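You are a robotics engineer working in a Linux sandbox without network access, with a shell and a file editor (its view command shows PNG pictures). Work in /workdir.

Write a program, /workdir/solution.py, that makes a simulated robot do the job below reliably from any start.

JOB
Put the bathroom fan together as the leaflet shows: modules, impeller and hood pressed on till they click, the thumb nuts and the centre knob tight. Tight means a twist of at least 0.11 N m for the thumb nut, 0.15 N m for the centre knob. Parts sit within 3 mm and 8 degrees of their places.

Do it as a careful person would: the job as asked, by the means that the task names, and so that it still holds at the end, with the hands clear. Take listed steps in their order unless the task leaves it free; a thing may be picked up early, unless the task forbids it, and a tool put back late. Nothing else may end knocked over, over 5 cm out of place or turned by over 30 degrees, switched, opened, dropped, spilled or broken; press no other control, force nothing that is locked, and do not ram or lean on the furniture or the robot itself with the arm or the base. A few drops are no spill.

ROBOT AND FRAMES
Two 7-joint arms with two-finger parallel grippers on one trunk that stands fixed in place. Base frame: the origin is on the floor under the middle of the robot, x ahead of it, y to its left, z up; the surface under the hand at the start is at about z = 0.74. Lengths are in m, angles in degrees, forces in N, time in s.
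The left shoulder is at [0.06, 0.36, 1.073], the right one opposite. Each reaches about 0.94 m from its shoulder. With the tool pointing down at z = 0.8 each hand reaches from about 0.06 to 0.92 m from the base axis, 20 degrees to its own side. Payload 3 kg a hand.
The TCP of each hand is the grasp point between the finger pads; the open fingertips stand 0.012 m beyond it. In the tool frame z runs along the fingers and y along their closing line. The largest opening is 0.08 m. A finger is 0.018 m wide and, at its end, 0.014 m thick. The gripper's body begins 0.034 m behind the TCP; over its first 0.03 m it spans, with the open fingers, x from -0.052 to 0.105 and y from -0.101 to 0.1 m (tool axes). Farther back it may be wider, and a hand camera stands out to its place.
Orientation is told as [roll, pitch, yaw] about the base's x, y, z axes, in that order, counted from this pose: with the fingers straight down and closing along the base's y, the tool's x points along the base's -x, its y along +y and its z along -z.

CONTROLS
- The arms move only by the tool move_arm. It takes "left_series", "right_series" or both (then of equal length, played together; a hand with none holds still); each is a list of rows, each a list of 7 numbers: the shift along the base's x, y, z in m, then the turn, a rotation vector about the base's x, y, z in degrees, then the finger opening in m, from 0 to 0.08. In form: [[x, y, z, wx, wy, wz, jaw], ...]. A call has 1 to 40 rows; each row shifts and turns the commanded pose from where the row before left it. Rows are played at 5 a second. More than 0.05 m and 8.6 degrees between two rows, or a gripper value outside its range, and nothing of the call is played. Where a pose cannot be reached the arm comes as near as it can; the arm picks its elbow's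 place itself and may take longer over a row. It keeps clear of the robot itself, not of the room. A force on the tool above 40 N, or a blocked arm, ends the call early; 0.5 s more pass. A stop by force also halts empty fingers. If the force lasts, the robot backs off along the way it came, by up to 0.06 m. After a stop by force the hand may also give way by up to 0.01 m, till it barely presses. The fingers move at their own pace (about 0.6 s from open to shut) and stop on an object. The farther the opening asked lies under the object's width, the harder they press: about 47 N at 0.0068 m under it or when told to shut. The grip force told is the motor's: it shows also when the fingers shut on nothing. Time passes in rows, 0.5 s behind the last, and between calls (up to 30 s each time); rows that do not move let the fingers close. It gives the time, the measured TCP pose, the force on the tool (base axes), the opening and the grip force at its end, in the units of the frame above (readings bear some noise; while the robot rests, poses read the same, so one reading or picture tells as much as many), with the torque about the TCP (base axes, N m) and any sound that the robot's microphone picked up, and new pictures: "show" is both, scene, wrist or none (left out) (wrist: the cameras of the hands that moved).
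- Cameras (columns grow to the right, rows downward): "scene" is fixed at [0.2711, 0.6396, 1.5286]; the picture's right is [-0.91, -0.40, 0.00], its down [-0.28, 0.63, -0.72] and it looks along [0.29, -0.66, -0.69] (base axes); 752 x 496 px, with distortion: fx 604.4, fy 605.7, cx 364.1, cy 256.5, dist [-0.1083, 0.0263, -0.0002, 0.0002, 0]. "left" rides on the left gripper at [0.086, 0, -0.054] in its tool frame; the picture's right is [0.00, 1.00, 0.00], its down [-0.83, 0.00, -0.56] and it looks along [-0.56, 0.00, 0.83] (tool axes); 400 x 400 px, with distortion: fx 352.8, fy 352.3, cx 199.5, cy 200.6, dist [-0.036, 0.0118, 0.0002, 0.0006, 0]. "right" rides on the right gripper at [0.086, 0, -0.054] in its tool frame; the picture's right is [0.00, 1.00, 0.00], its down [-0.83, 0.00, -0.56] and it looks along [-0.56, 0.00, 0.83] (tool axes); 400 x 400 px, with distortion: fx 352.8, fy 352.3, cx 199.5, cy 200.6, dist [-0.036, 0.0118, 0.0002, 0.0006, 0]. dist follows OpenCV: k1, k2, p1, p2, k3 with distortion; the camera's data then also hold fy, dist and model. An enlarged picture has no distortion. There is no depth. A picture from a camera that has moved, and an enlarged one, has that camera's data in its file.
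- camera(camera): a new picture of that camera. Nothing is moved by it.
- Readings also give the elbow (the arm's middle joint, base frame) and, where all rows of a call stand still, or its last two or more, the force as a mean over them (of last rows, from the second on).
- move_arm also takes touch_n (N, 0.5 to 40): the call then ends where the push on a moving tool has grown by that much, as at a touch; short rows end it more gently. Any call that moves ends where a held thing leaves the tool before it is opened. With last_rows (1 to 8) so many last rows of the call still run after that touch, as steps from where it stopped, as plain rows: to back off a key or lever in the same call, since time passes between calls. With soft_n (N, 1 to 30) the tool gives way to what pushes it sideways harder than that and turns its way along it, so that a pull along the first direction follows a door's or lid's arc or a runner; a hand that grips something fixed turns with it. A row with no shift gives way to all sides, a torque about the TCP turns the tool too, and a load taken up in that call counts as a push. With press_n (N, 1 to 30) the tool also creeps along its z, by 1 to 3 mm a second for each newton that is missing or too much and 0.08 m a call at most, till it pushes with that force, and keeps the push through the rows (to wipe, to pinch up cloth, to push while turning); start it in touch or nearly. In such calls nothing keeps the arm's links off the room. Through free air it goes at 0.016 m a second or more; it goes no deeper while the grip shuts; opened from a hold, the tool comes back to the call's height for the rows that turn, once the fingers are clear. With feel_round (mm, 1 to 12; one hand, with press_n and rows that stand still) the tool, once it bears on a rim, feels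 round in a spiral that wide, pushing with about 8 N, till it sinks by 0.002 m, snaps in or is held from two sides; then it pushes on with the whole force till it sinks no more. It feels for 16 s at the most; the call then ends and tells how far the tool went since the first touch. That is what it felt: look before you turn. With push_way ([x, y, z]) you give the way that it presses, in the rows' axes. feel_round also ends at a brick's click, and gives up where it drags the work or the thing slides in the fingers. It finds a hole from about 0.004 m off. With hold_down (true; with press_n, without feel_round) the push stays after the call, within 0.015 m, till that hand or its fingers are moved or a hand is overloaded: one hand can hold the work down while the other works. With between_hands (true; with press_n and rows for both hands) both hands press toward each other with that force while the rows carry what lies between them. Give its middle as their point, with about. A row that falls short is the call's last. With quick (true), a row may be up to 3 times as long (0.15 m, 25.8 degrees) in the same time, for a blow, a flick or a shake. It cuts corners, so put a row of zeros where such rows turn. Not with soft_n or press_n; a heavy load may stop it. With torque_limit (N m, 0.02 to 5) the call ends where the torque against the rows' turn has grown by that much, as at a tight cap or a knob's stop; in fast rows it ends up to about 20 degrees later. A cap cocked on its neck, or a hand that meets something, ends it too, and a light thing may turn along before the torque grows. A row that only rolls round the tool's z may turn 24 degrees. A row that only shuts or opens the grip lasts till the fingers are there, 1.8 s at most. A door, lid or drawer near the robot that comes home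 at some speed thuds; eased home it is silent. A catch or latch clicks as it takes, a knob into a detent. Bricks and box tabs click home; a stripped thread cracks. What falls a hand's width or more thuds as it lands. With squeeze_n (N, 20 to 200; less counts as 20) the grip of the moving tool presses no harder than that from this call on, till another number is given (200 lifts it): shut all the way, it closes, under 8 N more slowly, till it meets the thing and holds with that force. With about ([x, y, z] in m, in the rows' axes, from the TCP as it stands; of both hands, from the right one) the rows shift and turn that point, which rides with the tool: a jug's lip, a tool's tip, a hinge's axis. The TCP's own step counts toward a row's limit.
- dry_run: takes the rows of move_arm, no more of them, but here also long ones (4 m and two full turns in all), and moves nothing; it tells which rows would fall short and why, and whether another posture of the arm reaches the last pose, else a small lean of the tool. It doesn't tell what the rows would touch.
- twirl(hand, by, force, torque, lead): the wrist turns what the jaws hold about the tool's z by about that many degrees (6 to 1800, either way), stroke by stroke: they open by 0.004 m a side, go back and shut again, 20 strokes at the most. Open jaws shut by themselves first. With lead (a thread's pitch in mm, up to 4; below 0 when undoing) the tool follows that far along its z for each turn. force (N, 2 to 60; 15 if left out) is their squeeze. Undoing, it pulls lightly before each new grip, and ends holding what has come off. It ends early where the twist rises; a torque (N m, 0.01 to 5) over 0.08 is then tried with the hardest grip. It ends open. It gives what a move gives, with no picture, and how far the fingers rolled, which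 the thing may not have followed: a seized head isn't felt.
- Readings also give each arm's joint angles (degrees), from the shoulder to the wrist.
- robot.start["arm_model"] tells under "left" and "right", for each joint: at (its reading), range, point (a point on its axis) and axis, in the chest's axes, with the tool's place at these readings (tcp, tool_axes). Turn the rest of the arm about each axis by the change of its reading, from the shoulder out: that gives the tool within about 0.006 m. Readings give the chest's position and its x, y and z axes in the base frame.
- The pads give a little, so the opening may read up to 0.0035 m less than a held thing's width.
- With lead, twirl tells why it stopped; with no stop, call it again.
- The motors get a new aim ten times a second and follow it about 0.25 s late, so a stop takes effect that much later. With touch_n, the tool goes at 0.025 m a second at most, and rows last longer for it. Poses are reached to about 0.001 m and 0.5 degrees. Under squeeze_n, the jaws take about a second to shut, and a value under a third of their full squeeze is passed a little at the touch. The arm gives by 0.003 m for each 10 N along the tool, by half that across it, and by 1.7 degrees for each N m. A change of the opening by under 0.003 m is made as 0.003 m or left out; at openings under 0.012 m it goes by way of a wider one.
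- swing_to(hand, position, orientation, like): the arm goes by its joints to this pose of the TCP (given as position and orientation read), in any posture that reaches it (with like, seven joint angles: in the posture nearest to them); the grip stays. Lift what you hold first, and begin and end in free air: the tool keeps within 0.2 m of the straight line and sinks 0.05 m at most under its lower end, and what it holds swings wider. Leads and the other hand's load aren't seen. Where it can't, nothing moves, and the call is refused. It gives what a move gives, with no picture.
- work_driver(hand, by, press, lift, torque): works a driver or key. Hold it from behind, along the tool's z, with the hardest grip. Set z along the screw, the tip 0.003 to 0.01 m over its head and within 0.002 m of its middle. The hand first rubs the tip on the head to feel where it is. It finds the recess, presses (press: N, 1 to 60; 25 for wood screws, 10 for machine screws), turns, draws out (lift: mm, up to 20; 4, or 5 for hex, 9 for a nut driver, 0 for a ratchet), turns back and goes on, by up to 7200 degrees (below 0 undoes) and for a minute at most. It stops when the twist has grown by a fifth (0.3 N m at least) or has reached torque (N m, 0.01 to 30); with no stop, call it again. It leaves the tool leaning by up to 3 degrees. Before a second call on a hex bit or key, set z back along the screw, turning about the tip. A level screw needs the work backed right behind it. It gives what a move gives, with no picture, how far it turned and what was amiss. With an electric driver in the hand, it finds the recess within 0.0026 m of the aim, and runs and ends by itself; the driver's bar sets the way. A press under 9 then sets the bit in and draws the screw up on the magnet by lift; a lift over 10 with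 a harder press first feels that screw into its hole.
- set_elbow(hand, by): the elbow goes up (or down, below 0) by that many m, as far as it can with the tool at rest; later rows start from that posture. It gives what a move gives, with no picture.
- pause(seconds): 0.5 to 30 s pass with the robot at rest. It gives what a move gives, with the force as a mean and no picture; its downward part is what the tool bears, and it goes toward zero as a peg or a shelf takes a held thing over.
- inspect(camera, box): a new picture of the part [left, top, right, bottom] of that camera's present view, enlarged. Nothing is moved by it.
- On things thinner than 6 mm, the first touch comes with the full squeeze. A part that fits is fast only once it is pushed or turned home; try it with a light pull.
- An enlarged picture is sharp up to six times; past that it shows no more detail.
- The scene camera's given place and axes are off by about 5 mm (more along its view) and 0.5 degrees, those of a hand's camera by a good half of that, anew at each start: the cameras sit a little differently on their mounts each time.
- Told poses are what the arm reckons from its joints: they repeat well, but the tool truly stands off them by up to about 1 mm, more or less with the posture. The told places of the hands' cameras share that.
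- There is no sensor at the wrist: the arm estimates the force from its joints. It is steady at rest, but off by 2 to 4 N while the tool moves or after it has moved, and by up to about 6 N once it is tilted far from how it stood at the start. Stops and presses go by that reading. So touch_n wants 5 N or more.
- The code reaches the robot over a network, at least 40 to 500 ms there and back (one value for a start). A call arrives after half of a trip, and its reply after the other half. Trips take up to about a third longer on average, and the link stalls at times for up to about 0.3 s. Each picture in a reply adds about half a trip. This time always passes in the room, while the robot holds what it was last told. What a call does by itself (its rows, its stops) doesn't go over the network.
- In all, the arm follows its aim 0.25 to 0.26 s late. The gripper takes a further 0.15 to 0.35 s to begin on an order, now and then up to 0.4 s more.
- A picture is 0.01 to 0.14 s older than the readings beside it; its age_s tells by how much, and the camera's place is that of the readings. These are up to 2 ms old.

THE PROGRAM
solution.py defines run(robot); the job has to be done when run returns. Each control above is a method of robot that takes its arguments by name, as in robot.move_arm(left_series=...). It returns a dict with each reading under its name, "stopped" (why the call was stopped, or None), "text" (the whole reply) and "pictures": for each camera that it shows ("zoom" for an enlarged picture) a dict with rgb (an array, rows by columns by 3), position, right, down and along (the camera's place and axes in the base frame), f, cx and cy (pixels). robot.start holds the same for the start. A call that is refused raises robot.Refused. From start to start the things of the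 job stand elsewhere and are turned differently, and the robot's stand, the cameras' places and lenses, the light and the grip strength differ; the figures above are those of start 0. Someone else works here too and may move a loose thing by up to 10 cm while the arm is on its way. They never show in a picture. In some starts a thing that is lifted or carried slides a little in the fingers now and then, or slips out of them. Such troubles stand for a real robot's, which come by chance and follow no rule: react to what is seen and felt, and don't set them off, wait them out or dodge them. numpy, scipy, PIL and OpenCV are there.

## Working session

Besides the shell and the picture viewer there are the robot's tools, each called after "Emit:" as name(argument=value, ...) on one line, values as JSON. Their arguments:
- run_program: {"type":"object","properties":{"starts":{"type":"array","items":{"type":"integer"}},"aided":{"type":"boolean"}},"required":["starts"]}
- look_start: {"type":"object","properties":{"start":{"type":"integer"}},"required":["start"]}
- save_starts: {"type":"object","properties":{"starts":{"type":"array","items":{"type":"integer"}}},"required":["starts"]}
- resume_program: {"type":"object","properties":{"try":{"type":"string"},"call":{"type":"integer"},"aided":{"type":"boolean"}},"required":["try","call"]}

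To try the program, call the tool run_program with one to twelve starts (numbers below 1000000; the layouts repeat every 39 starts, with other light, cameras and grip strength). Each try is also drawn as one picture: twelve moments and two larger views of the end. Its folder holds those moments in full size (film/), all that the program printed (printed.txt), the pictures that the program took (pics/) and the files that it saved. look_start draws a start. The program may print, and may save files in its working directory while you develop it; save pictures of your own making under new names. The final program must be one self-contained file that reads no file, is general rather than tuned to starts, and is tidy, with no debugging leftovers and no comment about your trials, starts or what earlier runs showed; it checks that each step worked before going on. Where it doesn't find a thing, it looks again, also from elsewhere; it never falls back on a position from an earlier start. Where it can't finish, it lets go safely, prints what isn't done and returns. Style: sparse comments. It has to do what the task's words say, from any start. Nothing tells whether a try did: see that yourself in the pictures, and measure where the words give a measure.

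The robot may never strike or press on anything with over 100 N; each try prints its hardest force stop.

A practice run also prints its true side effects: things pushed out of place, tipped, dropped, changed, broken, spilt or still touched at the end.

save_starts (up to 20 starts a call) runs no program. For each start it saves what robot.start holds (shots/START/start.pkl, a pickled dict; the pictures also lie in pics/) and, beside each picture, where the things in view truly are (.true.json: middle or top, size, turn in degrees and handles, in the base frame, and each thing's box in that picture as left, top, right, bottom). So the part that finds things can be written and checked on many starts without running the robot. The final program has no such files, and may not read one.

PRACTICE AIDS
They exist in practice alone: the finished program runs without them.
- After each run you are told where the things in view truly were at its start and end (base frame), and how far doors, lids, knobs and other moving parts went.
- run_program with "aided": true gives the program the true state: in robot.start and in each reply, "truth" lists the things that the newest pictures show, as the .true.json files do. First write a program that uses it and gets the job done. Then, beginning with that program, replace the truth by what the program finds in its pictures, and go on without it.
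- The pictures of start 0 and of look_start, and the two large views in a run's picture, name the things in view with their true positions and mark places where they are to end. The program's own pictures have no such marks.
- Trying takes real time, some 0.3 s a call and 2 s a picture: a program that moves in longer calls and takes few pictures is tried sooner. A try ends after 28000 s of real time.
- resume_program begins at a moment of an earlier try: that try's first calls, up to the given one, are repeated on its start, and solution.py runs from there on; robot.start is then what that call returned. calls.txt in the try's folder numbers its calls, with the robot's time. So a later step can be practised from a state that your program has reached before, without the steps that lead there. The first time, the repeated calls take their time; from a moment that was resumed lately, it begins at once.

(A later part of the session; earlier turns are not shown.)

View /workdir/tmp/a.png

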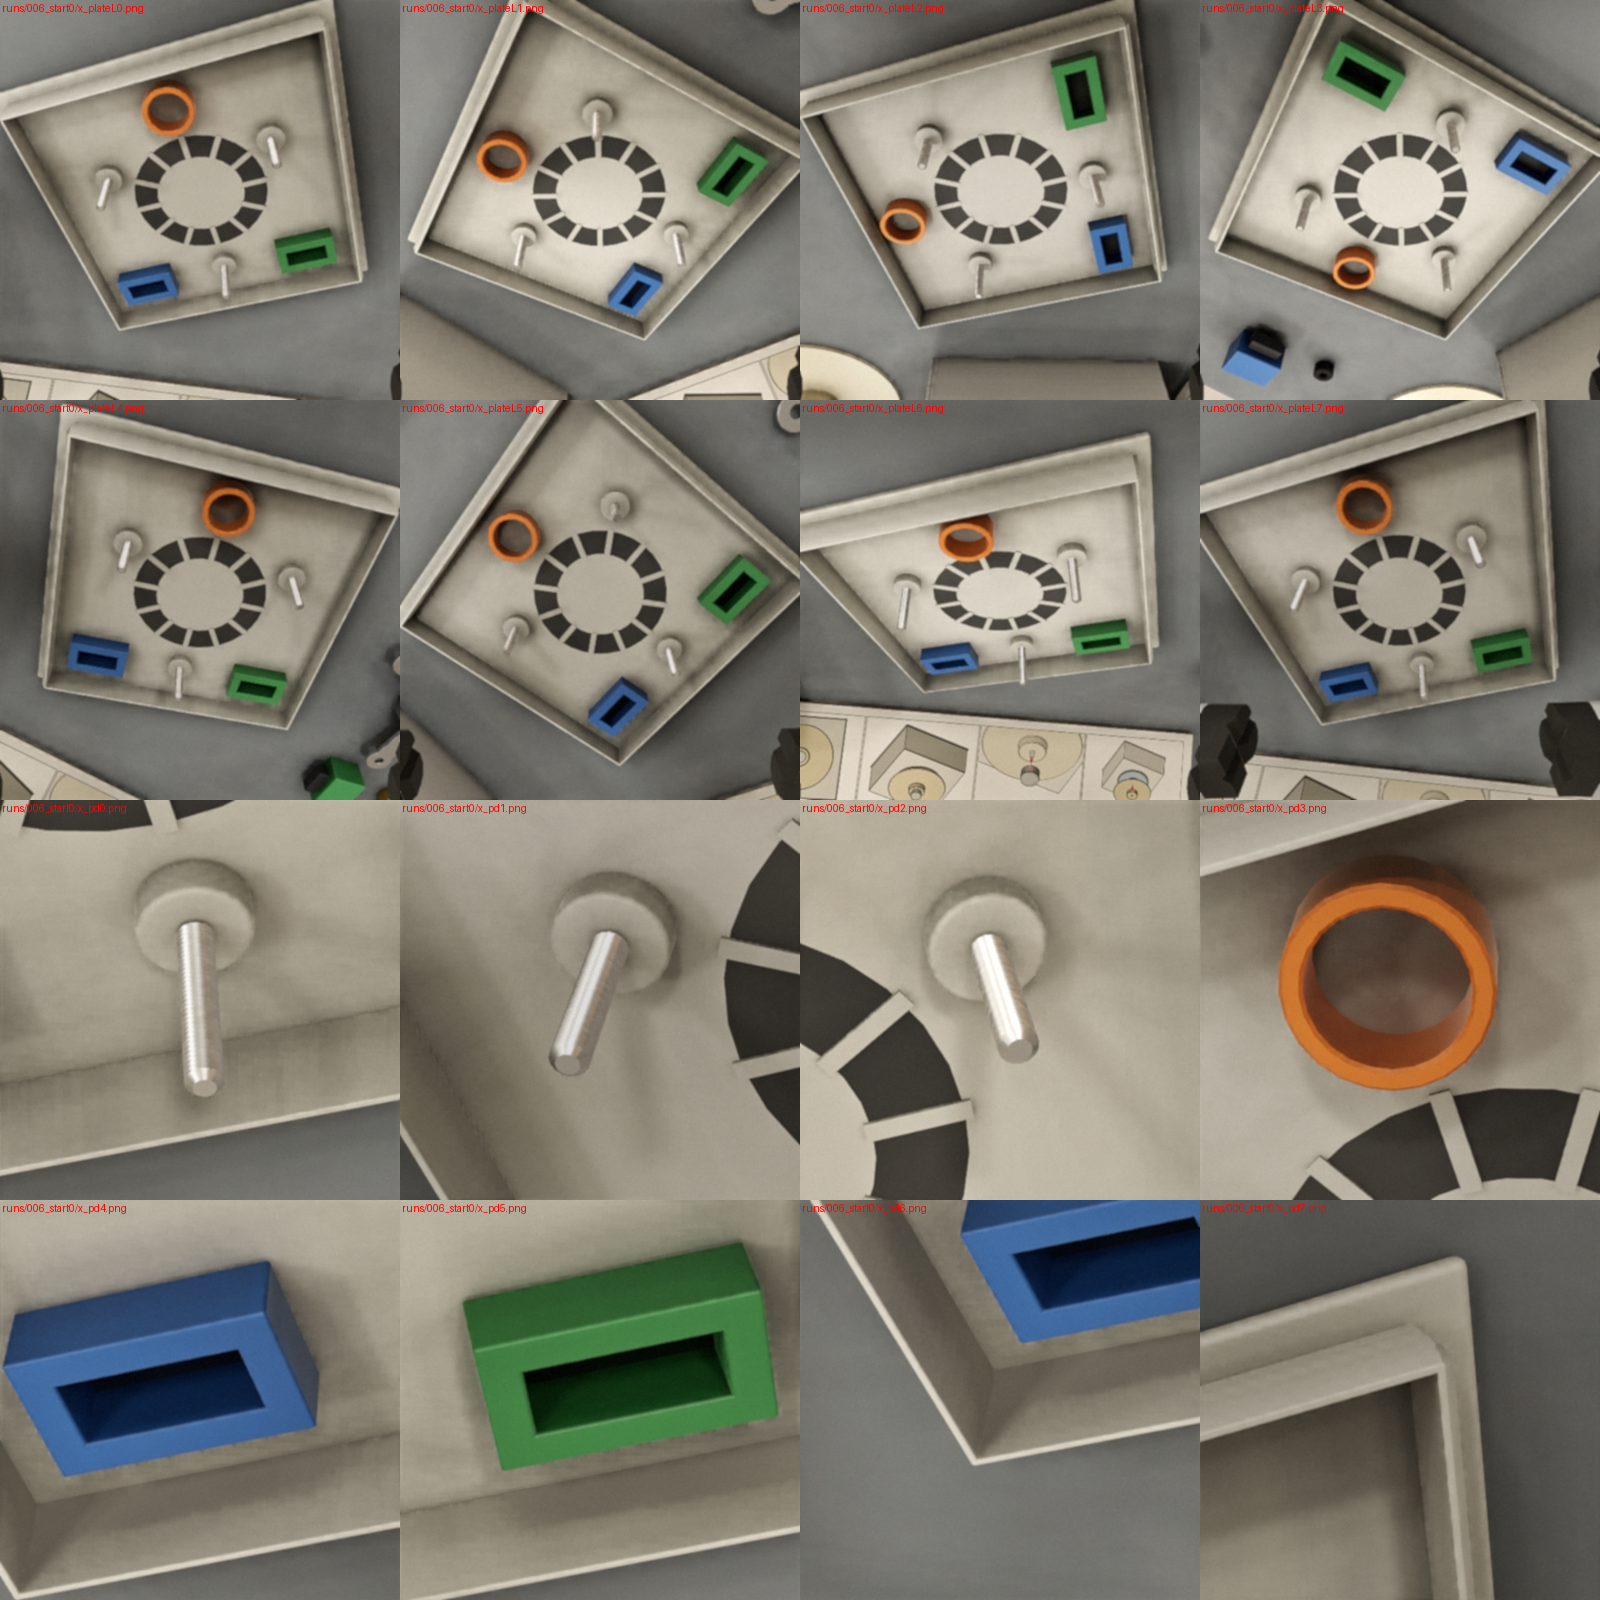

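View /workdir/tmp/b.png

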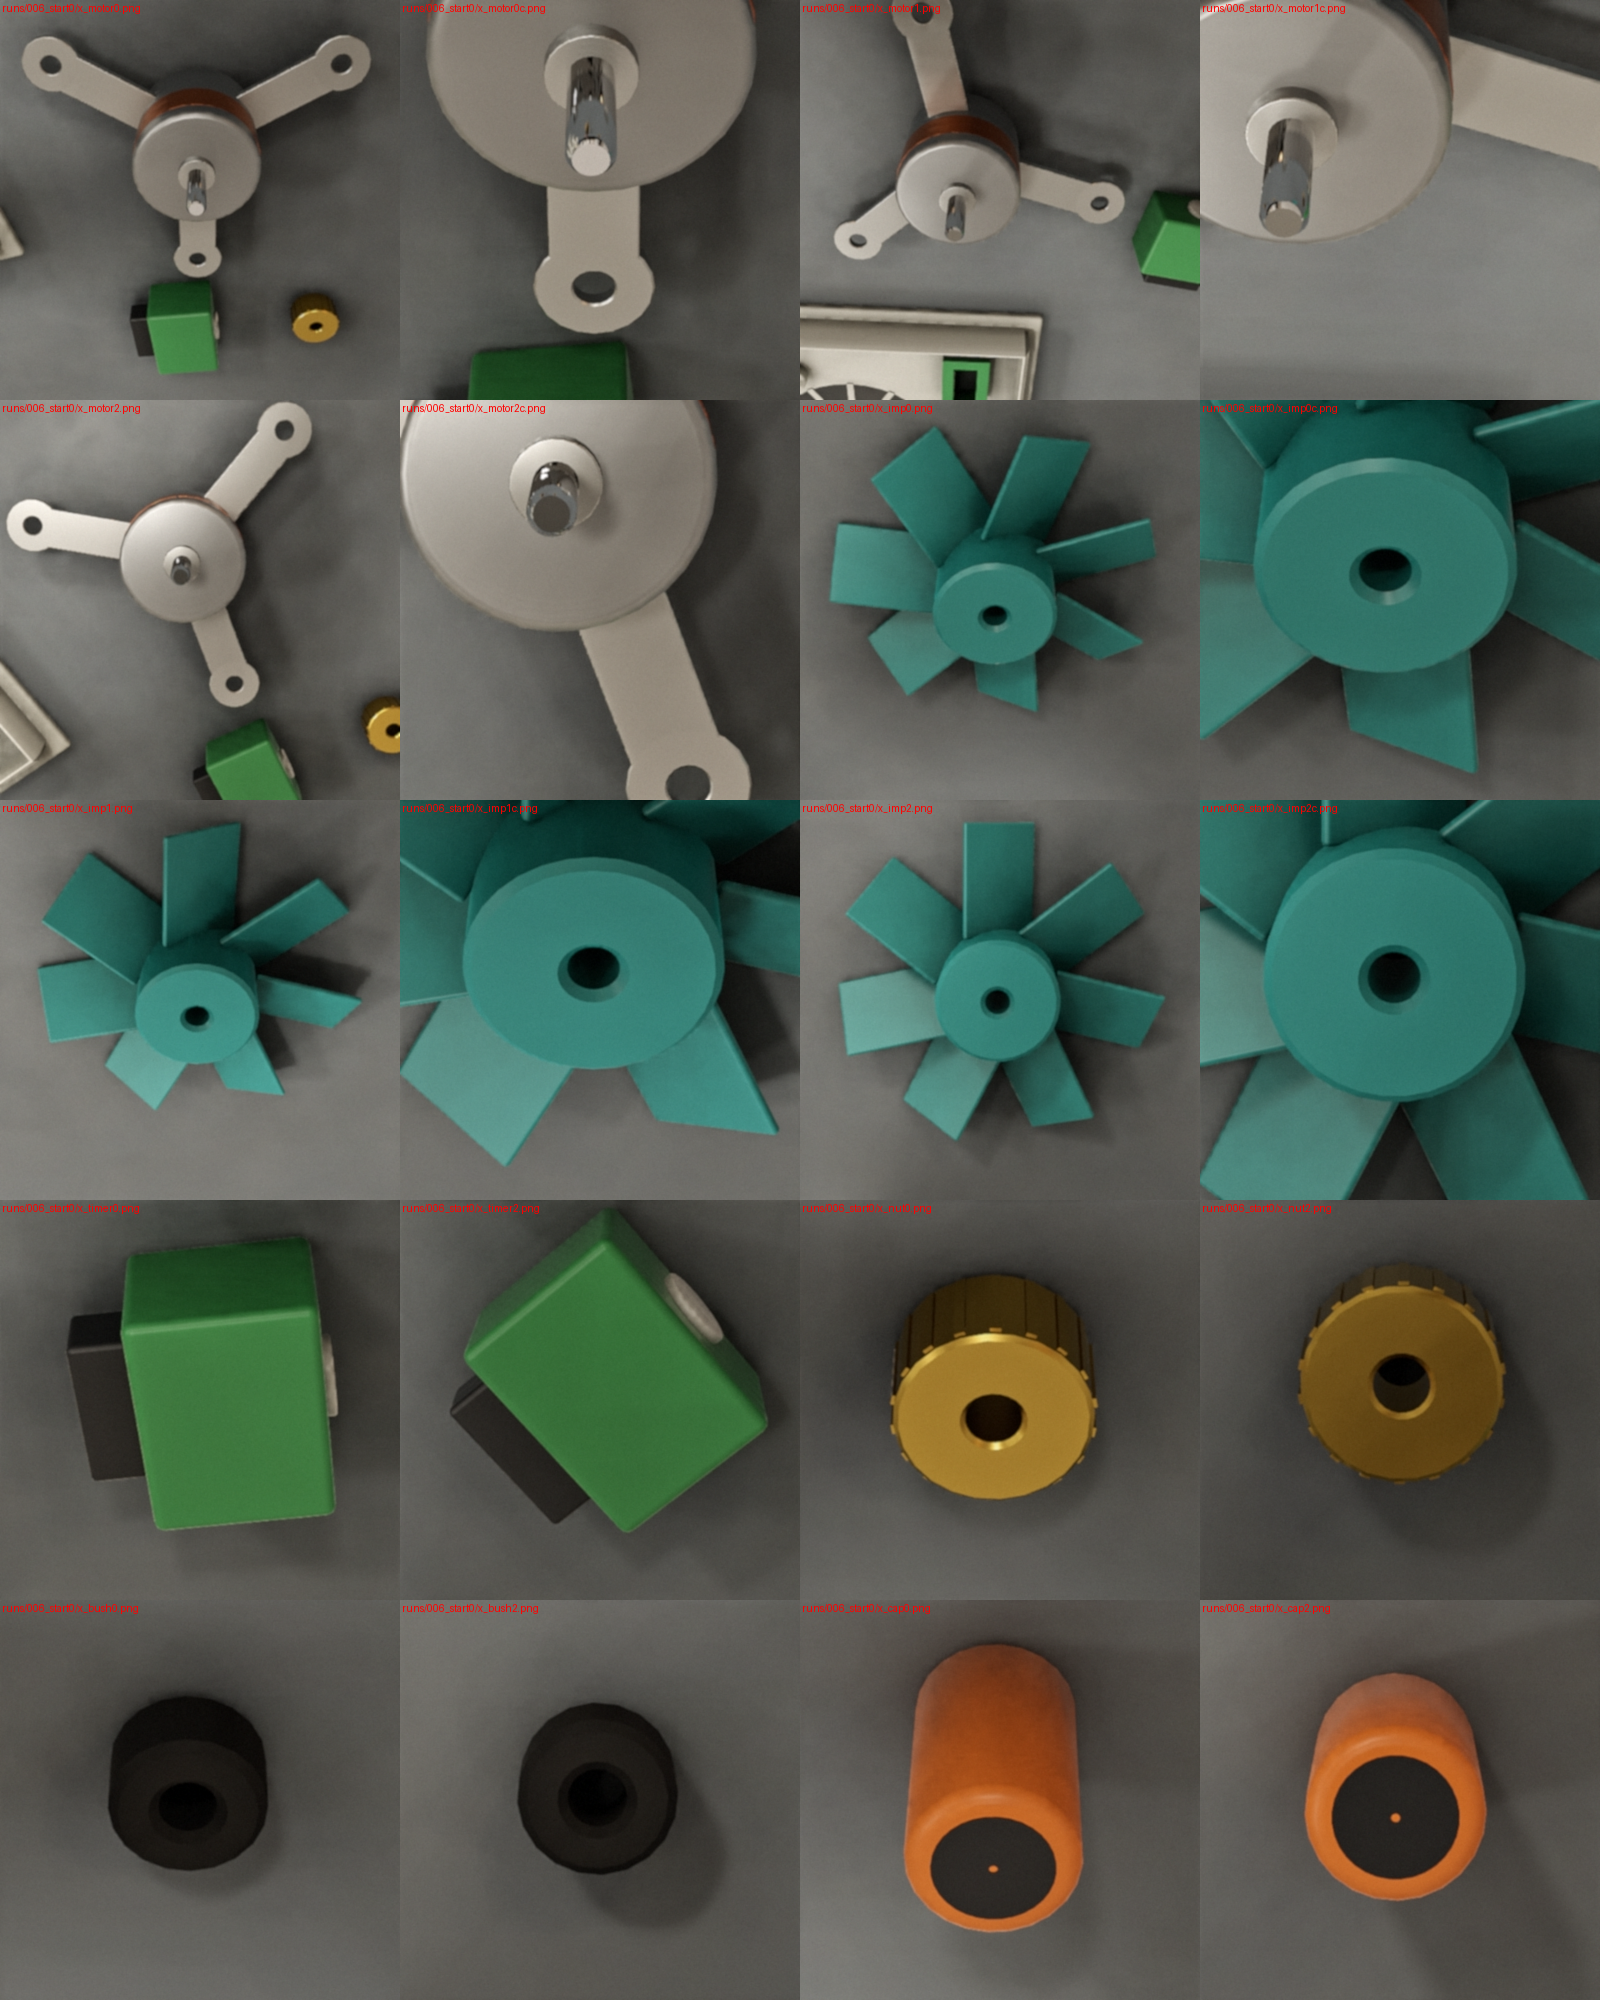

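View /workdir/tmp/c.png

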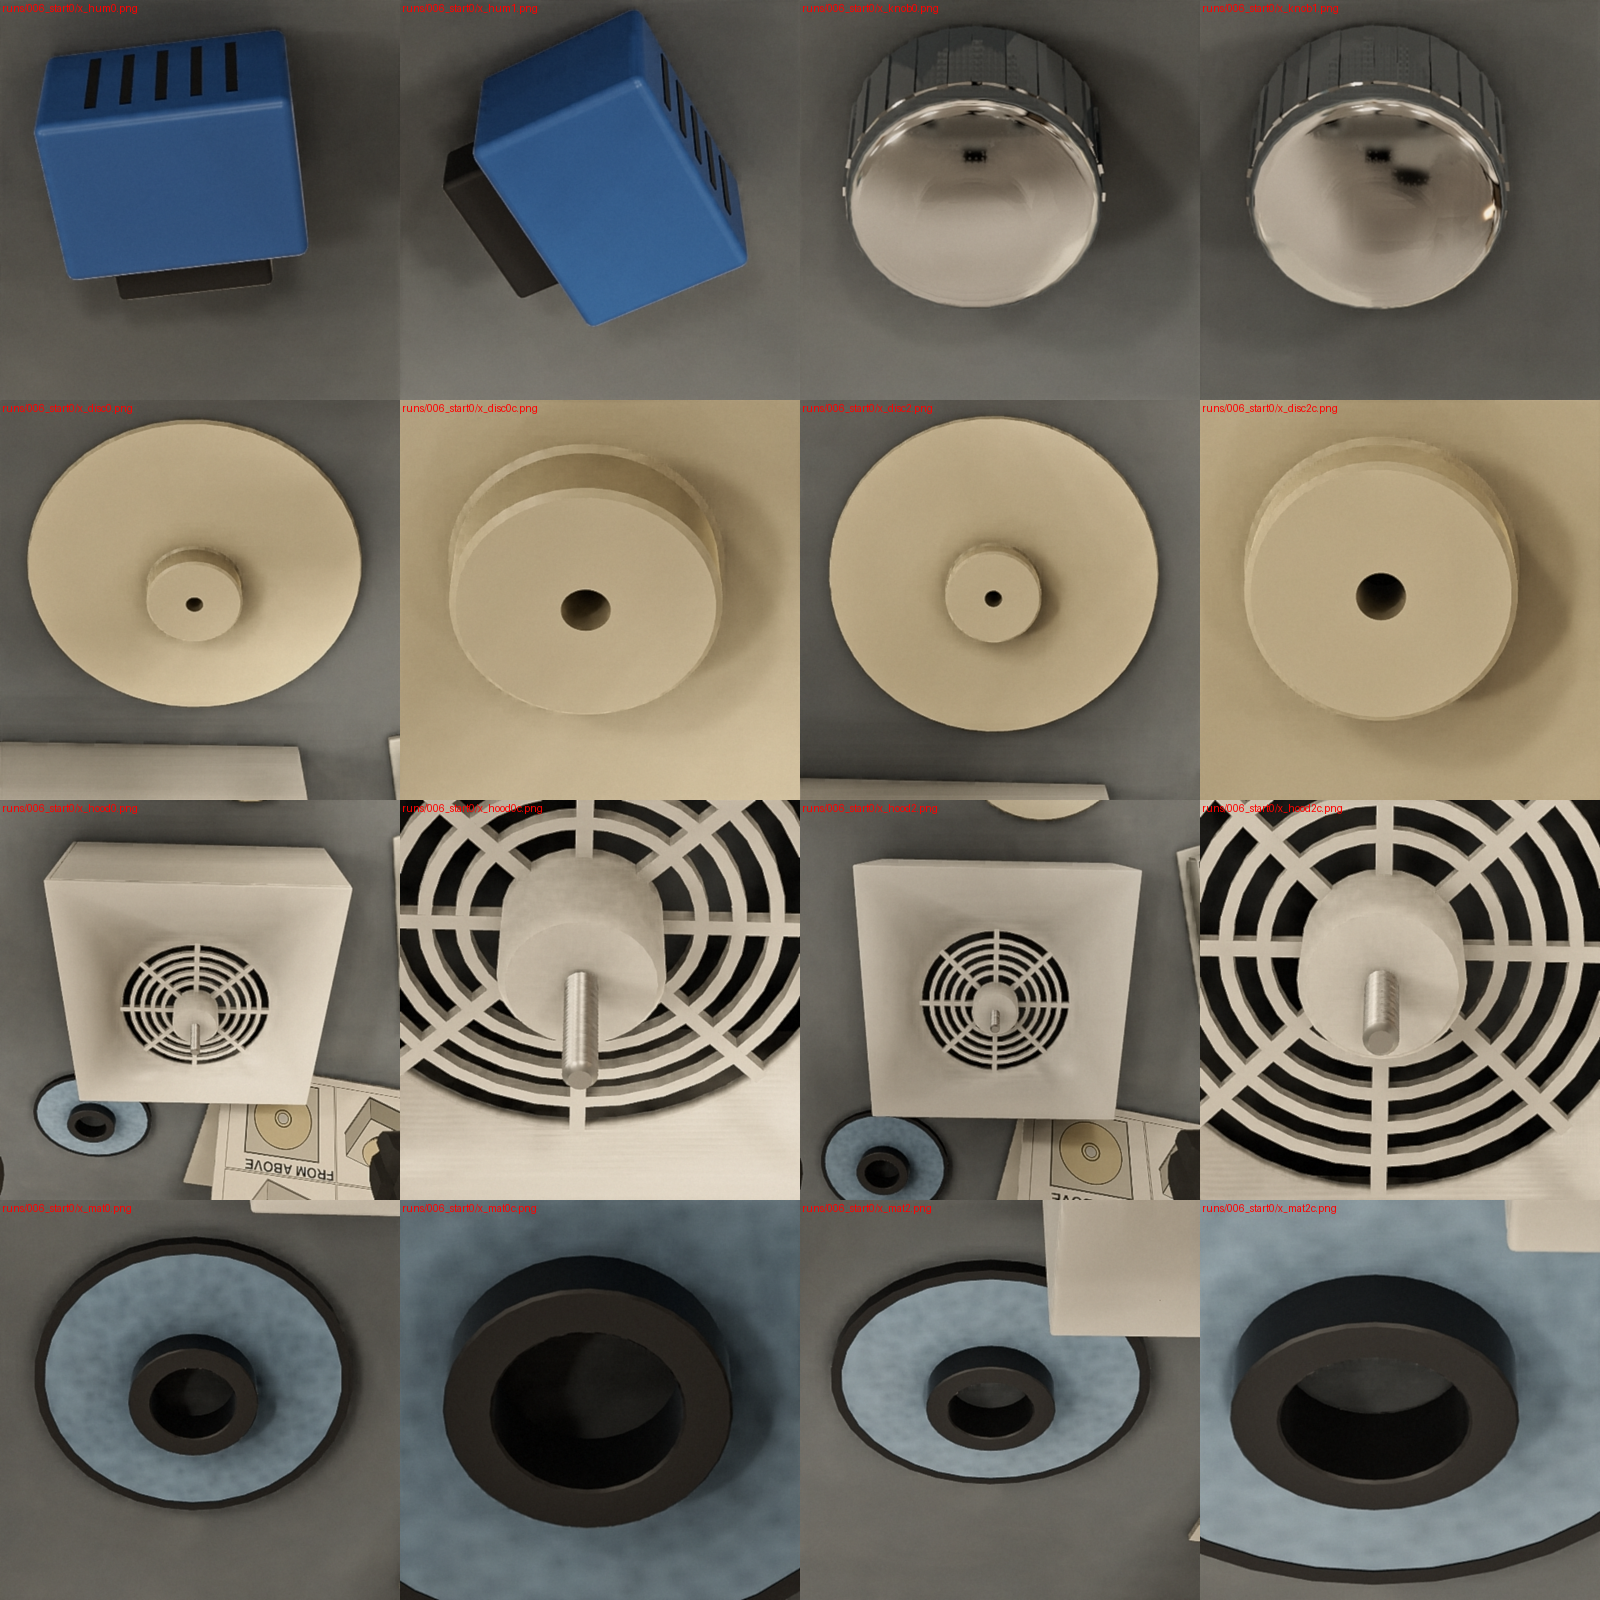

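```bash
cd /workdir; cp -r runs/006_start0 data_e1; cat > dev/meas.py <<'E'
import numpy as np, cv2, pickle
from scipy.spatial.transform import Rotation as Rot
from scipy.optimize import least_squares
def rv(v): return Rot.from_rotvec(np.radians(v)).as_matrix()
class V:
    def __init__(s,e):
        p=e['pic']; s.e=e; s.h=e['cam']; s.rgb=p['rgb']; s.p0=np.array(p['position']); u,_,w=np.linalg.svd(np.array([p['right'],p['down'],p['along']]).T); s.R0=u@w
        s.f=p['f']; s.fy=p.get('fy',p['f']); s.c=np.array([p['cx'],p['cy']]); s.p,s.R=s.p0,s.R0
        s.img=cv2.GaussianBlur(s.rgb.astype(np.float32),(0,0),.8)
    def cal(s,d,e=(0,0,0)): s.p=s.p0+s.R0@np.array(d[:3])*1e-3+np.array(e)*1e-3; s.R=s.R0@rv(d[3:6])
    def pr(s,P):
        q=(P-s.p)@s.R; return q[...,:2]/q[...,2:]*[s.f,s.fy]+s.c
def arc(c,r,z,a0=0,a1=360,n=40,inside=1):
    a=np.radians(np.linspace(a0,a1,n,endpoint=a1-a0<360)); u=np.c_[np.cos(a),np.sin(a),0*a]
    return np.c_[c[0]+r*u[:,0],c[1]+r*u[:,1],z+0*a],np.c_[-u[:,1],u[:,0],0*a],u*inside
def seg(a,b,out,n=8,m=.12):
    a,b=np.array(a,float),np.array(b,float); t=np.linspace(m,1-m,n)[:,None]
    return a+(b-a)*t,np.tile((b-a)/np.linalg.norm(b-a),(n,1)),np.tile(np.array(out,float),(n,1))
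def rect(c,w,h,z,n=8,m=.12):
    q=[(c[0]+u*w/2,c[1]+v*h/2,z) for u,v in[(1,-1),(1,1),(-1,1),(-1,-1)]]
    L=[seg(q[i],q[(i+1)%4],o,n,m) for i,o in enumerate([(1,0,0),(0,1,0),(-1,0,0),(0,-1,0)])]
    return tuple(np.vstack(x) for x in zip(*L))
def find(v,P,T,O,w,win):
    uv=v.pr(P); t=v.pr(P+T*1e-4)-uv; t/=np.linalg.norm(t,axis=1,keepdims=True); n=np.c_[t[:,1],-t[:,0]]
    n*=np.sign(np.sum(n*(v.pr(P+O*1e-4)-uv),1))[:,None]
    s=np.arange(-win-1,win+1.01,.5); g=0
    for k in(-1.5,0,1.5):
        q=(uv[:,None]+n[:,None]*s[None,:,None]+t[:,None]*k).astype(np.float32)
        g=g+cv2.remap(v.img,q[...,0],q[...,1],cv2.INTER_LINEAR,borderMode=cv2.BORDER_REPLICATE)/3
    d=g[:,:-2]-g[:,2:]
    sc=np.where(np.abs(w).sum(1)[:,None]>0,np.einsum('nsk,nk->ns',d,w),np.linalg.norm(d,axis=2))
    i=np.argmax(sc[:,1:-1],1)+1; r=np.arange(len(i)); a,b,c=sc[r,i-1],sc[r,i],sc[r,i+1]
    off=s[i+1]+.25*np.clip((a-c)/np.minimum(a-2*b+c,-1e-6),-2,2)
    ok=(b>3)&(b>=a)&(b>=c)&(uv.min(1)>4)&(uv.max(1)<395)
    return uv+n*off[:,None],n,ok
def solve(views,model,par,fixed=(),wins=(12,8,5,3,2,2),prior={},out=None,perview=0):
    par=dict(par)
    if perview:
        for i in range(len(views)):
            for k in 'xyz': par.setdefault(f'v{i}{k}',0.); prior={**prior,f'v{i}{k}':(0,perview)}
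    names=[k for k in par if k not in fixed]
    def geo(x,cams=None):
        q={**par,**dict(zip(names,x))}; res=[]
        for i,v in enumerate(views):
            h=v.h[0]; v.cal([q[h+k] for k in('x','y','z','a','b','c')],[q.get(f'v{i}{k}',0) for k in 'xyz'])
        R=rv([0,0,q['yaw']]); t=np.array([q['x'],q['y'],q['z']])
        E=model(q); P,T,O=(np.vstack([e[0][k] for e in E]) for k in range(3))
        w=np.vstack([np.tile(e[1],(len(e[0][0]),1)) for e in E]).astype(float)
        far=np.concatenate([np.full(len(e[0][0]),e[2] if len(e)>2 else 0) for e in E])
        return q,(P@R.T+t)*1e-3,T@R.T,O@R.T,w,far
    x=np.array([par[k] for k in names],float)
    for win in wins:
        q,P,T,O,w,far=geo(x); M=[]
        for v in views:
            m,n,ok=find(v,P,T,O,w,win); d=P-v.p; d/=np.linalg.norm(d,axis=1,keepdims=True)
            ok&=(far==0)|(far*np.sum(d*O,1)>.08); M.append((m,n,ok))
        def res(x):
            q,P,*_=geo(x)
            return np.concatenate([np.sum((v.pr(P)-m)*n,1)[ok] for v,(m,n,ok) in zip(views,M)]+[[(q[k]-a)/b for k,(a,b) in prior.items()]])
        r=least_squares(res,x,loss='cauchy',f_scale=max(.35,win/5),x_scale='jac',diff_step=None,max_nfev=12); x=r.x
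    q,P,*_=geo(x); print('n',len(r.fun),'mad px',np.median(np.abs(r.fun)))
    print({k:round(float(q[k]),2) for k in names if k[0]!='v'})
    if perview: print(np.array([[q[f'v{i}{k}'] for k in 'xyz'] for i in range(len(views))]).round(2).tolist())
    if out:
        ims=[]
        for v,(m,n,ok) in list(zip(views,M))[:6]:
            im=cv2.resize(v.rgb,None,fx=1.5,fy=1.5)
            for u,o in zip(v.pr(P),ok): cv2.circle(im,tuple(((u+.5)*1.5*16-8).astype(int)),16,(255,0,0) if o else (0,0,255),-1,cv2.LINE_AA,4)
            ims.append(im)
        while len(ims)%3: ims.append(ims[0]*0)
        cv2.imwrite(out,np.vstack([np.hstack(ims[i:i+3]) for i in range(0,len(ims),3)])[...,::-1])
    return q
LUM=np.ones(3)/3; ANY=np.zeros(3); GRN=np.array([-.5,1,-.5]); BLU=np.array([-1,0,1.]); ORG=-BLU
CAL={h+k:0. for h in 'lr' for k in 'xyzabc'}
E
cat > dev/m1.py <<'E'
from meas import *
L=pickle.load(open('../data_e1/log.pkl','rb'))
vs=[V(e) for e in L if e['name'].startswith('plate')]
def plate(q):
    E=[]
    for k in range(12):
        a=q['sa']+30*k; u=np.array([np.cos(np.radians(a)),np.sin(np.radians(a)),0]); t=np.array([-u[1],u[0],0]); z=np.array([0,0,q['zs']])
        E+=[(arc((0,0),q['ro'],q['zs'],a+7,a+23,4),-LUM),(arc((0,0),q['ri'],q['zs'],a+8,a+22,3,-1),-LUM)]
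        for sg in(1,-1): E.append((seg(u*q['ri']+t*sg*q['sw']+z,u*q['ro']+t*sg*q['sw']+z,t*sg,3,.25),LUM))
    for sg,col in((1,BLU),(-1,GRN)):
        c=(sg*q['sx'],q['sy'])
        E+=[(rect(c,q['ow'],q['oh'],q['sz'],5,.2),-LUM),(rect(c,q['Sw'],q['Sh'],q['sz'],6),col,1)]
    E+=[(arc((0,q['cy']),q['co'],q['cz']),ORG,1),(arc((0,q['cy']),q['ci'],q['cz'],inside=-1),np.array([1,0,0]))]
    return E
par=dict(CAL,x=643,y=-136,z=740,yaw=-74,sa=0,zs=4,ro=37,ri=25,sw=1.2,sx=52,sy=60,ow=25,oh=10,sz=16,Sw=34,Sh=20,cy=-56,co=13,ci=10.5,cz=16)
q=solve(vs,plate,par,fixed=['z','sa','zs','ro','ri','sw','sx','sy','ow','oh','sz','Sw','Sh','cy','co','ci','cz'],wins=(6,4),out='../tmp/a.png',prior={h+k:(0,3 if k in'xyz' else .3) for h in 'lr' for k in 'xyzabc'})
q=solve(vs,plate,q,fixed=['z','zs'],wins=(6,4,3,2,2),out='../tmp/a.png',prior={h+k:(0,3 if k in'xyz' else .3) for h in 'lr' for k in 'xyzabc'},perview=.3)
pickle.dump(q,open('../tmp/q1.pkl','wb'))
E
cd dev; time python3 m1.py
```

```text
n 3338 mad px 0.8808425433687641
{'lx': 1.41, 'ly': 0.95, 'lz': 19.44, 'la': -0.23, 'lb': -0.12, 'lc': 0.47, 'rx': 2.11, 'ry': 0.89, 'rz': 19.27, 'ra': -0.35, 'rb': 0.24, 'rc': 0.47, 'x': 642.93, 'y': -135.16, 'yaw': -74.84}
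n 3773 mad px 0.18178223804288962
{'lx': 0.91, 'ly': -0.2, 'lz': 4.2, 'la': -0.52, 'lb': -0.03, 'lc': 0.34, 'rx': 2.39, 'ry': 2.18, 'rz': -0.63, 'ra': -0.12, 'rb': 0.21, 'rc': -0.02, 'x': 643.25, 'y': -135.34, 'yaw': -74.36, 'sa': -0.03, 'ro': 39.77, 'ri': 26.12, 'sw': 1.78, 'sx': 59.79, 'sy': 69.6, 'ow': 41.82, 'oh': 2.77, 'sz': 13.71, 'Sw': 121.05, 'Sh': 3884031.97, 'cy': -61.22, 'co': 13.57, 'ci': 10.51, 'cz': 15.25}
[[-0.13, -0.01, -0.09], [-0.25, 0.13, 0.18], [-0.12, -0.02, 0.18], [-0.09, -0.55, -0.47], [-0.53, -0.03, 0.42], [0.08, -0.18, 0.35], [-0.97, 0.22, 0.37], [0.0, 0.44, 0.21], [0.68, 0.13, 0.13], [0.45, 0.24, 0.01], [0.21, -0.12, -0.13], [0.02, -0.07, -1.18], [0.79, -0.04, 0.01], [-0.04, -0.41, -0.03], [0.51, -0.02, 0.96], [0.68, 0.02, 0.01]]
real	0m8.314s
user	0m11.155s
sys	0m0.283s
```

View /workdir/tmp/a.png

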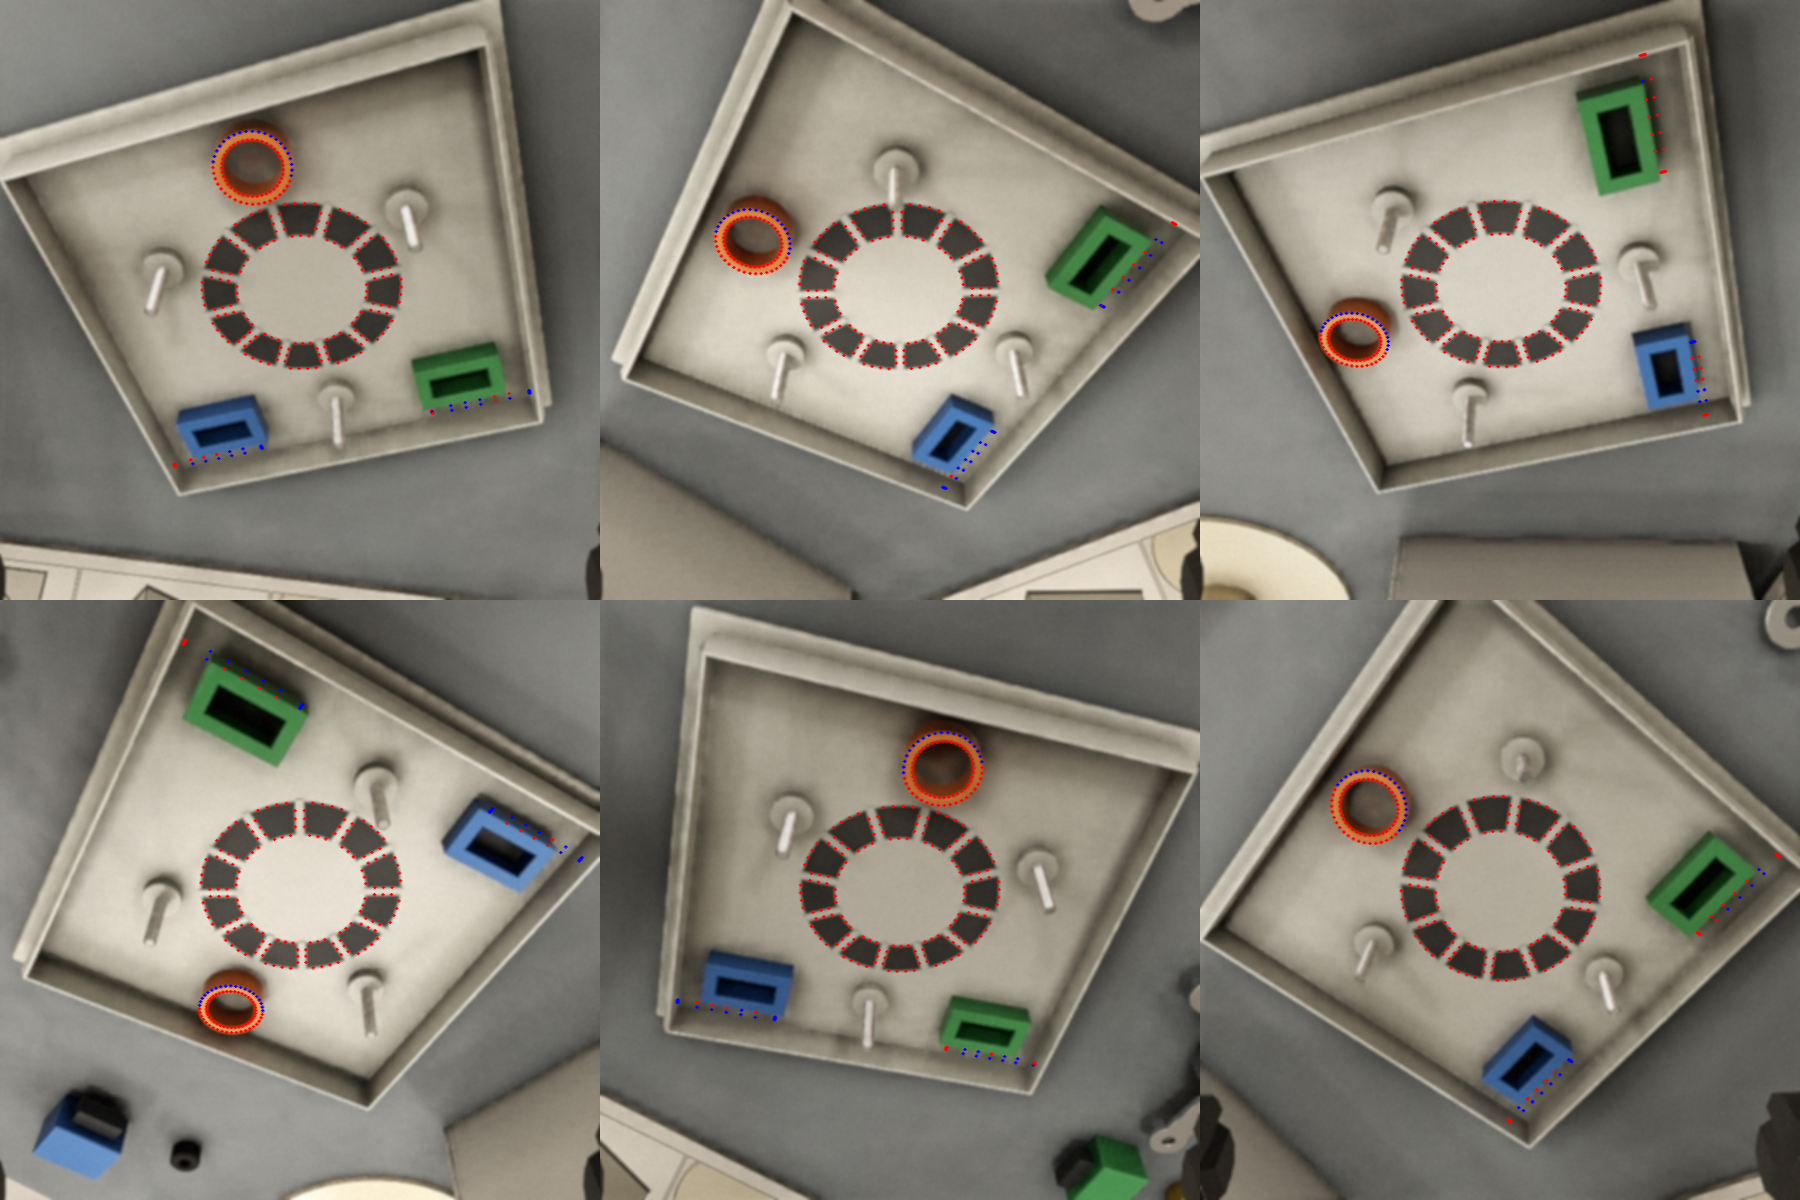

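```bash
cd /workdir/dev; cat > m1.py <<'E'
from meas import *
L=pickle.load(open('../data_e1/log.pkl','rb'))
vs=[V(e) for e in L if e['name'].startswith('plate')]
def ringe(q):
    E=[]
    for k in range(12):
        a=30*k; u=np.array([np.cos(np.radians(a)),np.sin(np.radians(a)),0]); t=np.array([-u[1],u[0],0]); z=np.array([0,0,q['zs']])
        E+=[(arc((0,0),q['ro'],q['zs'],a+7,a+23,4),-LUM),(arc((0,0),q['ri'],q['zs'],a+8,a+22,3,-1),-LUM)]
        for sg in(1,-1): E.append((seg(u*q['ri']+t*sg*q['sw']+z,u*q['ro']+t*sg*q['sw']+z,t*sg,3,.25),LUM))
    E+=[(arc((0,q['cy']),q['co'],q['cz']),ORG,1),(arc((0,q['cy']),q['ci'],q['cz'],inside=-1),np.array([1,0,0]))]
    return E
def plate(q):
    E=ringe(q)
    for sg,col in((1,BLU),(-1,GRN)):
        c=(sg*q['sx'],q['sy'])
        E+=[(rect(c,q['ow'],q['oh'],q['sz'],5,.2),-LUM),(rect(c,q['Sw'],q['Sh'],q['sz'],6),col,1)]
    return E
if __name__=='__main__':
  pri={h+k:(0,3 if k in'xyz' else .3) for h in 'lr' for k in 'xyzabc'}
  par=dict(CAL,x=643,y=-135.3,z=740,yaw=-74.3,zs=4,ro=40,ri=26,sw=1.6,cy=-61,co=13.5,ci=10.5,cz=15.3)
  q=solve(vs,ringe,par,fixed=['z','zs'],wins=(6,4,3,2),prior=pri)
  ims=[]
  for i in (0,7,8):
    v=vs[i]; R=rv([0,0,q['yaw']])
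    for z in (15,):
        g=np.arange(-100,100,.2); X,Y=np.meshgrid(g,-g); P=(np.dstack([X,Y,X*0+z])@R.T+[q['x'],q['y'],740])*1e-3
        uv=v.pr(P).astype(np.float32); im=cv2.remap(v.rgb,uv[...,0],uv[...,1],cv2.INTER_CUBIC)
        im[::50,::3]=[255,0,0]; im[::3,::50]=[255,0,0]; ims.append(im)
  cv2.imwrite('../tmp/a.png',np.hstack(ims[::2])[...,::-1])
  pickle.dump(q,open('../tmp/q1.pkl','wb'))
E
python3 m1.py
```

```text
n 3444 mad px 0.3283737453644596
{'lx': 2.56, 'ly': 0.67, 'lz': 1.58, 'la': -0.32, 'lb': -0.33, 'lc': 0.04, 'rx': 2.72, 'ry': 2.6, 'rz': -1.42, 'ra': -0.1, 'rb': 0.2, 'rc': -0.33, 'x': 643.13, 'y': -135.14, 'yaw': -74.17, 'ro': 39.99, 'ri': 26.3, 'sw': 1.8, 'cy': -61.59, 'co': 13.62, 'ci': 10.57, 'cz': 15.53}
```

View /workdir/tmp/a.png

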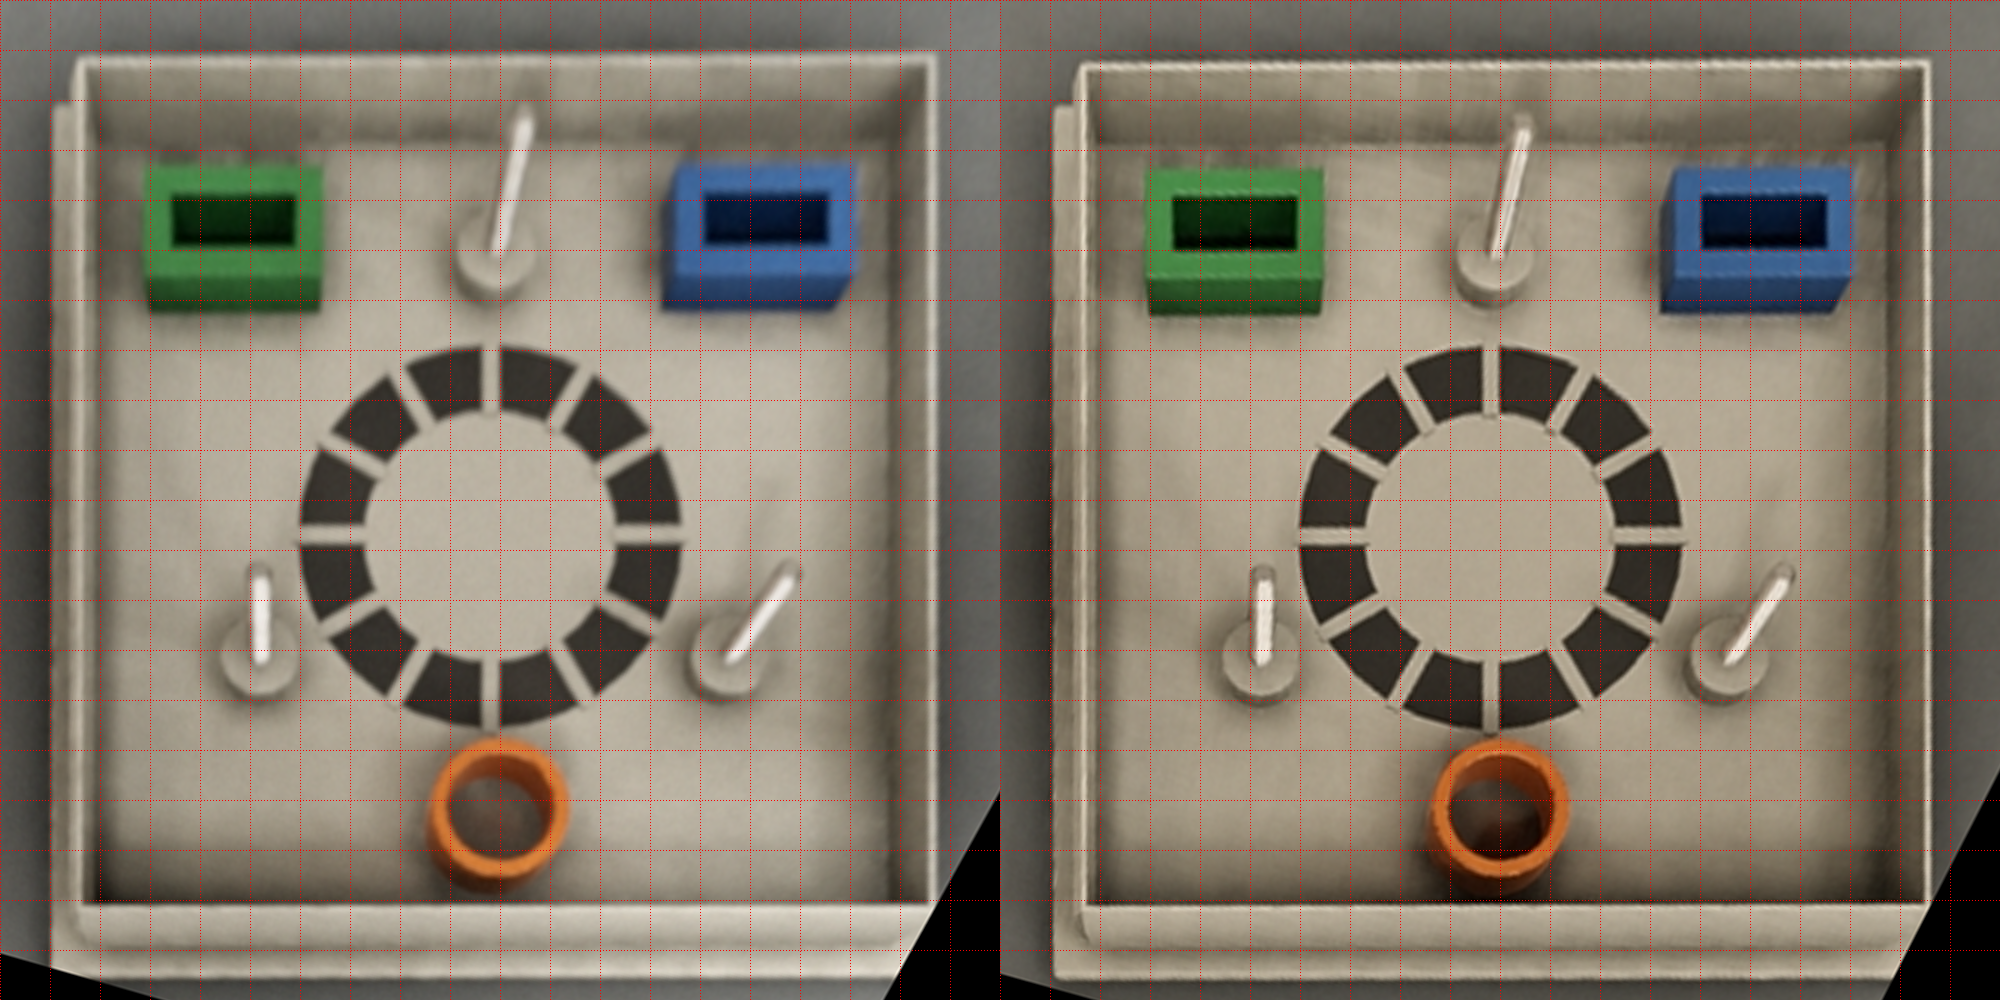

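```bash
cd /workdir/dev; cat > m2.py <<'E'
from m1 import *
import meas
q=pickle.load(open('../tmp/q1.pkl','rb'))
q.update(sx=53,sy=56,ow=25,oh=11,sz=15.5,Sw=35,Sh=21,rw=165,rz=22,bw=182,bz=4)
def pl2(q):
    return plate(q)+[(rect((0,0),q['rw'],q['rw'],q['rZ'],10),-LUM,1),(rect((0,0),q['rW'],q['rW'],q['rZ'],10),LUM,1)]
q.update(rz=-1.4,rZ=22,rW=169,rw=166)
pri={h+k:(0,3 if k in'xyz' else .3) for h in 'lr' for k in 'xyzabc'}
q=solve(vs,plate,q,fixed=['z','zs','rZ','rW','rw','bw','bz'],wins=(4,3,2,2),prior=pri,perview=.3)
q=solve(vs,pl2,q,fixed=[k for k in q if k not in('rZ','rW','rw')],wins=(4,3,2,2),prior={},out='../tmp/a.png')
pickle.dump(q,open('../tmp/q2.pkl','wb'))
for e in L:
    if e['name'].startswith('plate'): print(e['name'],round(e['pic']['f']),e['pic']['cx'],e['pic']['cy'],e['pic']['age_s'],e['pose'][e['cam']+'_joint angles'])
E
python3 m2.py
```

```text
n 4500 mad px 0.1609952283212268
{'lx': 1.83, 'ly': 0.14, 'lz': 4.28, 'la': -0.44, 'lb': -0.14, 'lc': 0.39, 'rx': 3.12, 'ry': 3.36, 'rz': -0.26, 'ra': -0.0, 'rb': 0.14, 'rc': 0.03, 'x': 643.29, 'y': -135.02, 'yaw': -74.48, 'ro': 39.73, 'ri': 26.09, 'sw': 1.78, 'cy': -61.15, 'co': 13.56, 'ci': 10.5, 'cz': 15.31, 'sx': 53.13, 'sy': 57.11, 'ow': 24.93, 'oh': 10.71, 'sz': 13.37, 'Sw': 35.77, 'Sh': 21.88}
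[[-0.02, -0.09, -0.02], [-0.34, -0.01, -0.03], [-0.48, 0.01, -0.04], [-0.43, -0.01, -0.39], [-0.07, 0.07, 0.22], [-0.02, -0.32, 0.0], [-0.42, 0.15, 0.03], [0.12, 0.22, 0.02], [0.04, 0.17, 0.22], [0.29, -0.12, 0.04], [0.6, -0.3, -0.29], [0.88, -0.02, -0.92], [0.12, 0.36, 0.0], [-0.44, -0.63, -0.06], [0.3, 0.03, 0.45], [-0.03, -0.04, 0.02]]
n 4562 mad px 0.16212472405558767
{'rw': 166.0, 'rZ': 22.0, 'rW': 169.0}
plateL0 494 202.2 199.4 0.03 [38.6, 35.4, 7.7, 87.4, -5.3, 57.8, 47.7]
plateL1 492 199.4 202.9 0.019 [27.6, 32.1, 14.6, 93.7, -9.4, 55.2, 0.3]
plateL2 494 200.9 197.9 0.018 [19.3, 39.1, 20.8, 83.6, -14.8, 60.3, -46.9]
plateL3 492 201.5 204.3 0.041 [19.9, 54.6, 25.9, 58.2, -21.8, 71.5, -92.0]
plateL4 492 200.1 200.1 0.032 [45.5, 43.0, 1.2, 74.1, -0.7, 63.0, 76.9]
plateL5 444 201.4 200.1 0.041 [34.1, 54.0, 11.2, 55.7, -7.7, 82.8, 7.9]
plateL6 494 198.7 202.3 0.015 [54.8, 27.3, -5.1, 111.0, -25.6, 31.2, 71.4]
plateL7 359 202.2 199.0 0.041 [38.1, 46.9, 5.7, 77.6, -5.2, 56.0, 45.1]
plateR0 546 199.3 199.3 0.043 [11.5, 5.4, 13.4, 128.8, -1.7, 46.0, 26.1]
plateR1 542 200.9 201.7 0.016 [5.0, 6.0, 12.0, 128.3, -2.0, 45.7, -26.6]
plateR2 541 200.1 202.5 0.022 [-0.8, 15.8, 13.5, 114.8, -4.4, 50.1, -75.1]
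plateR3 543 203.2 201.7 0.048 [-3.0, 28.4, 19.0, 96.5, -10.9, 57.0, -115.3]
plateR4 543 198.5 201.7 0.043 [24.2, 10.8, 4.5, 121.3, -0.9, 48.0, 59.8]
plateR5 494 202.2 202.2 0.044 [15.2, 37.6, 7.7, 78.4, -3.7, 89.0, 2.7]
plateR6 578 199.3 199.3 0.021 [16.7, -5.1, 11.2, 154.1, -32.7, 15.8, 58.7]
plateR7 444 202.6 204.0 0.034 [14.8, 15.1, 8.7, 123.8, -3.2, 41.1, 25.6]
```

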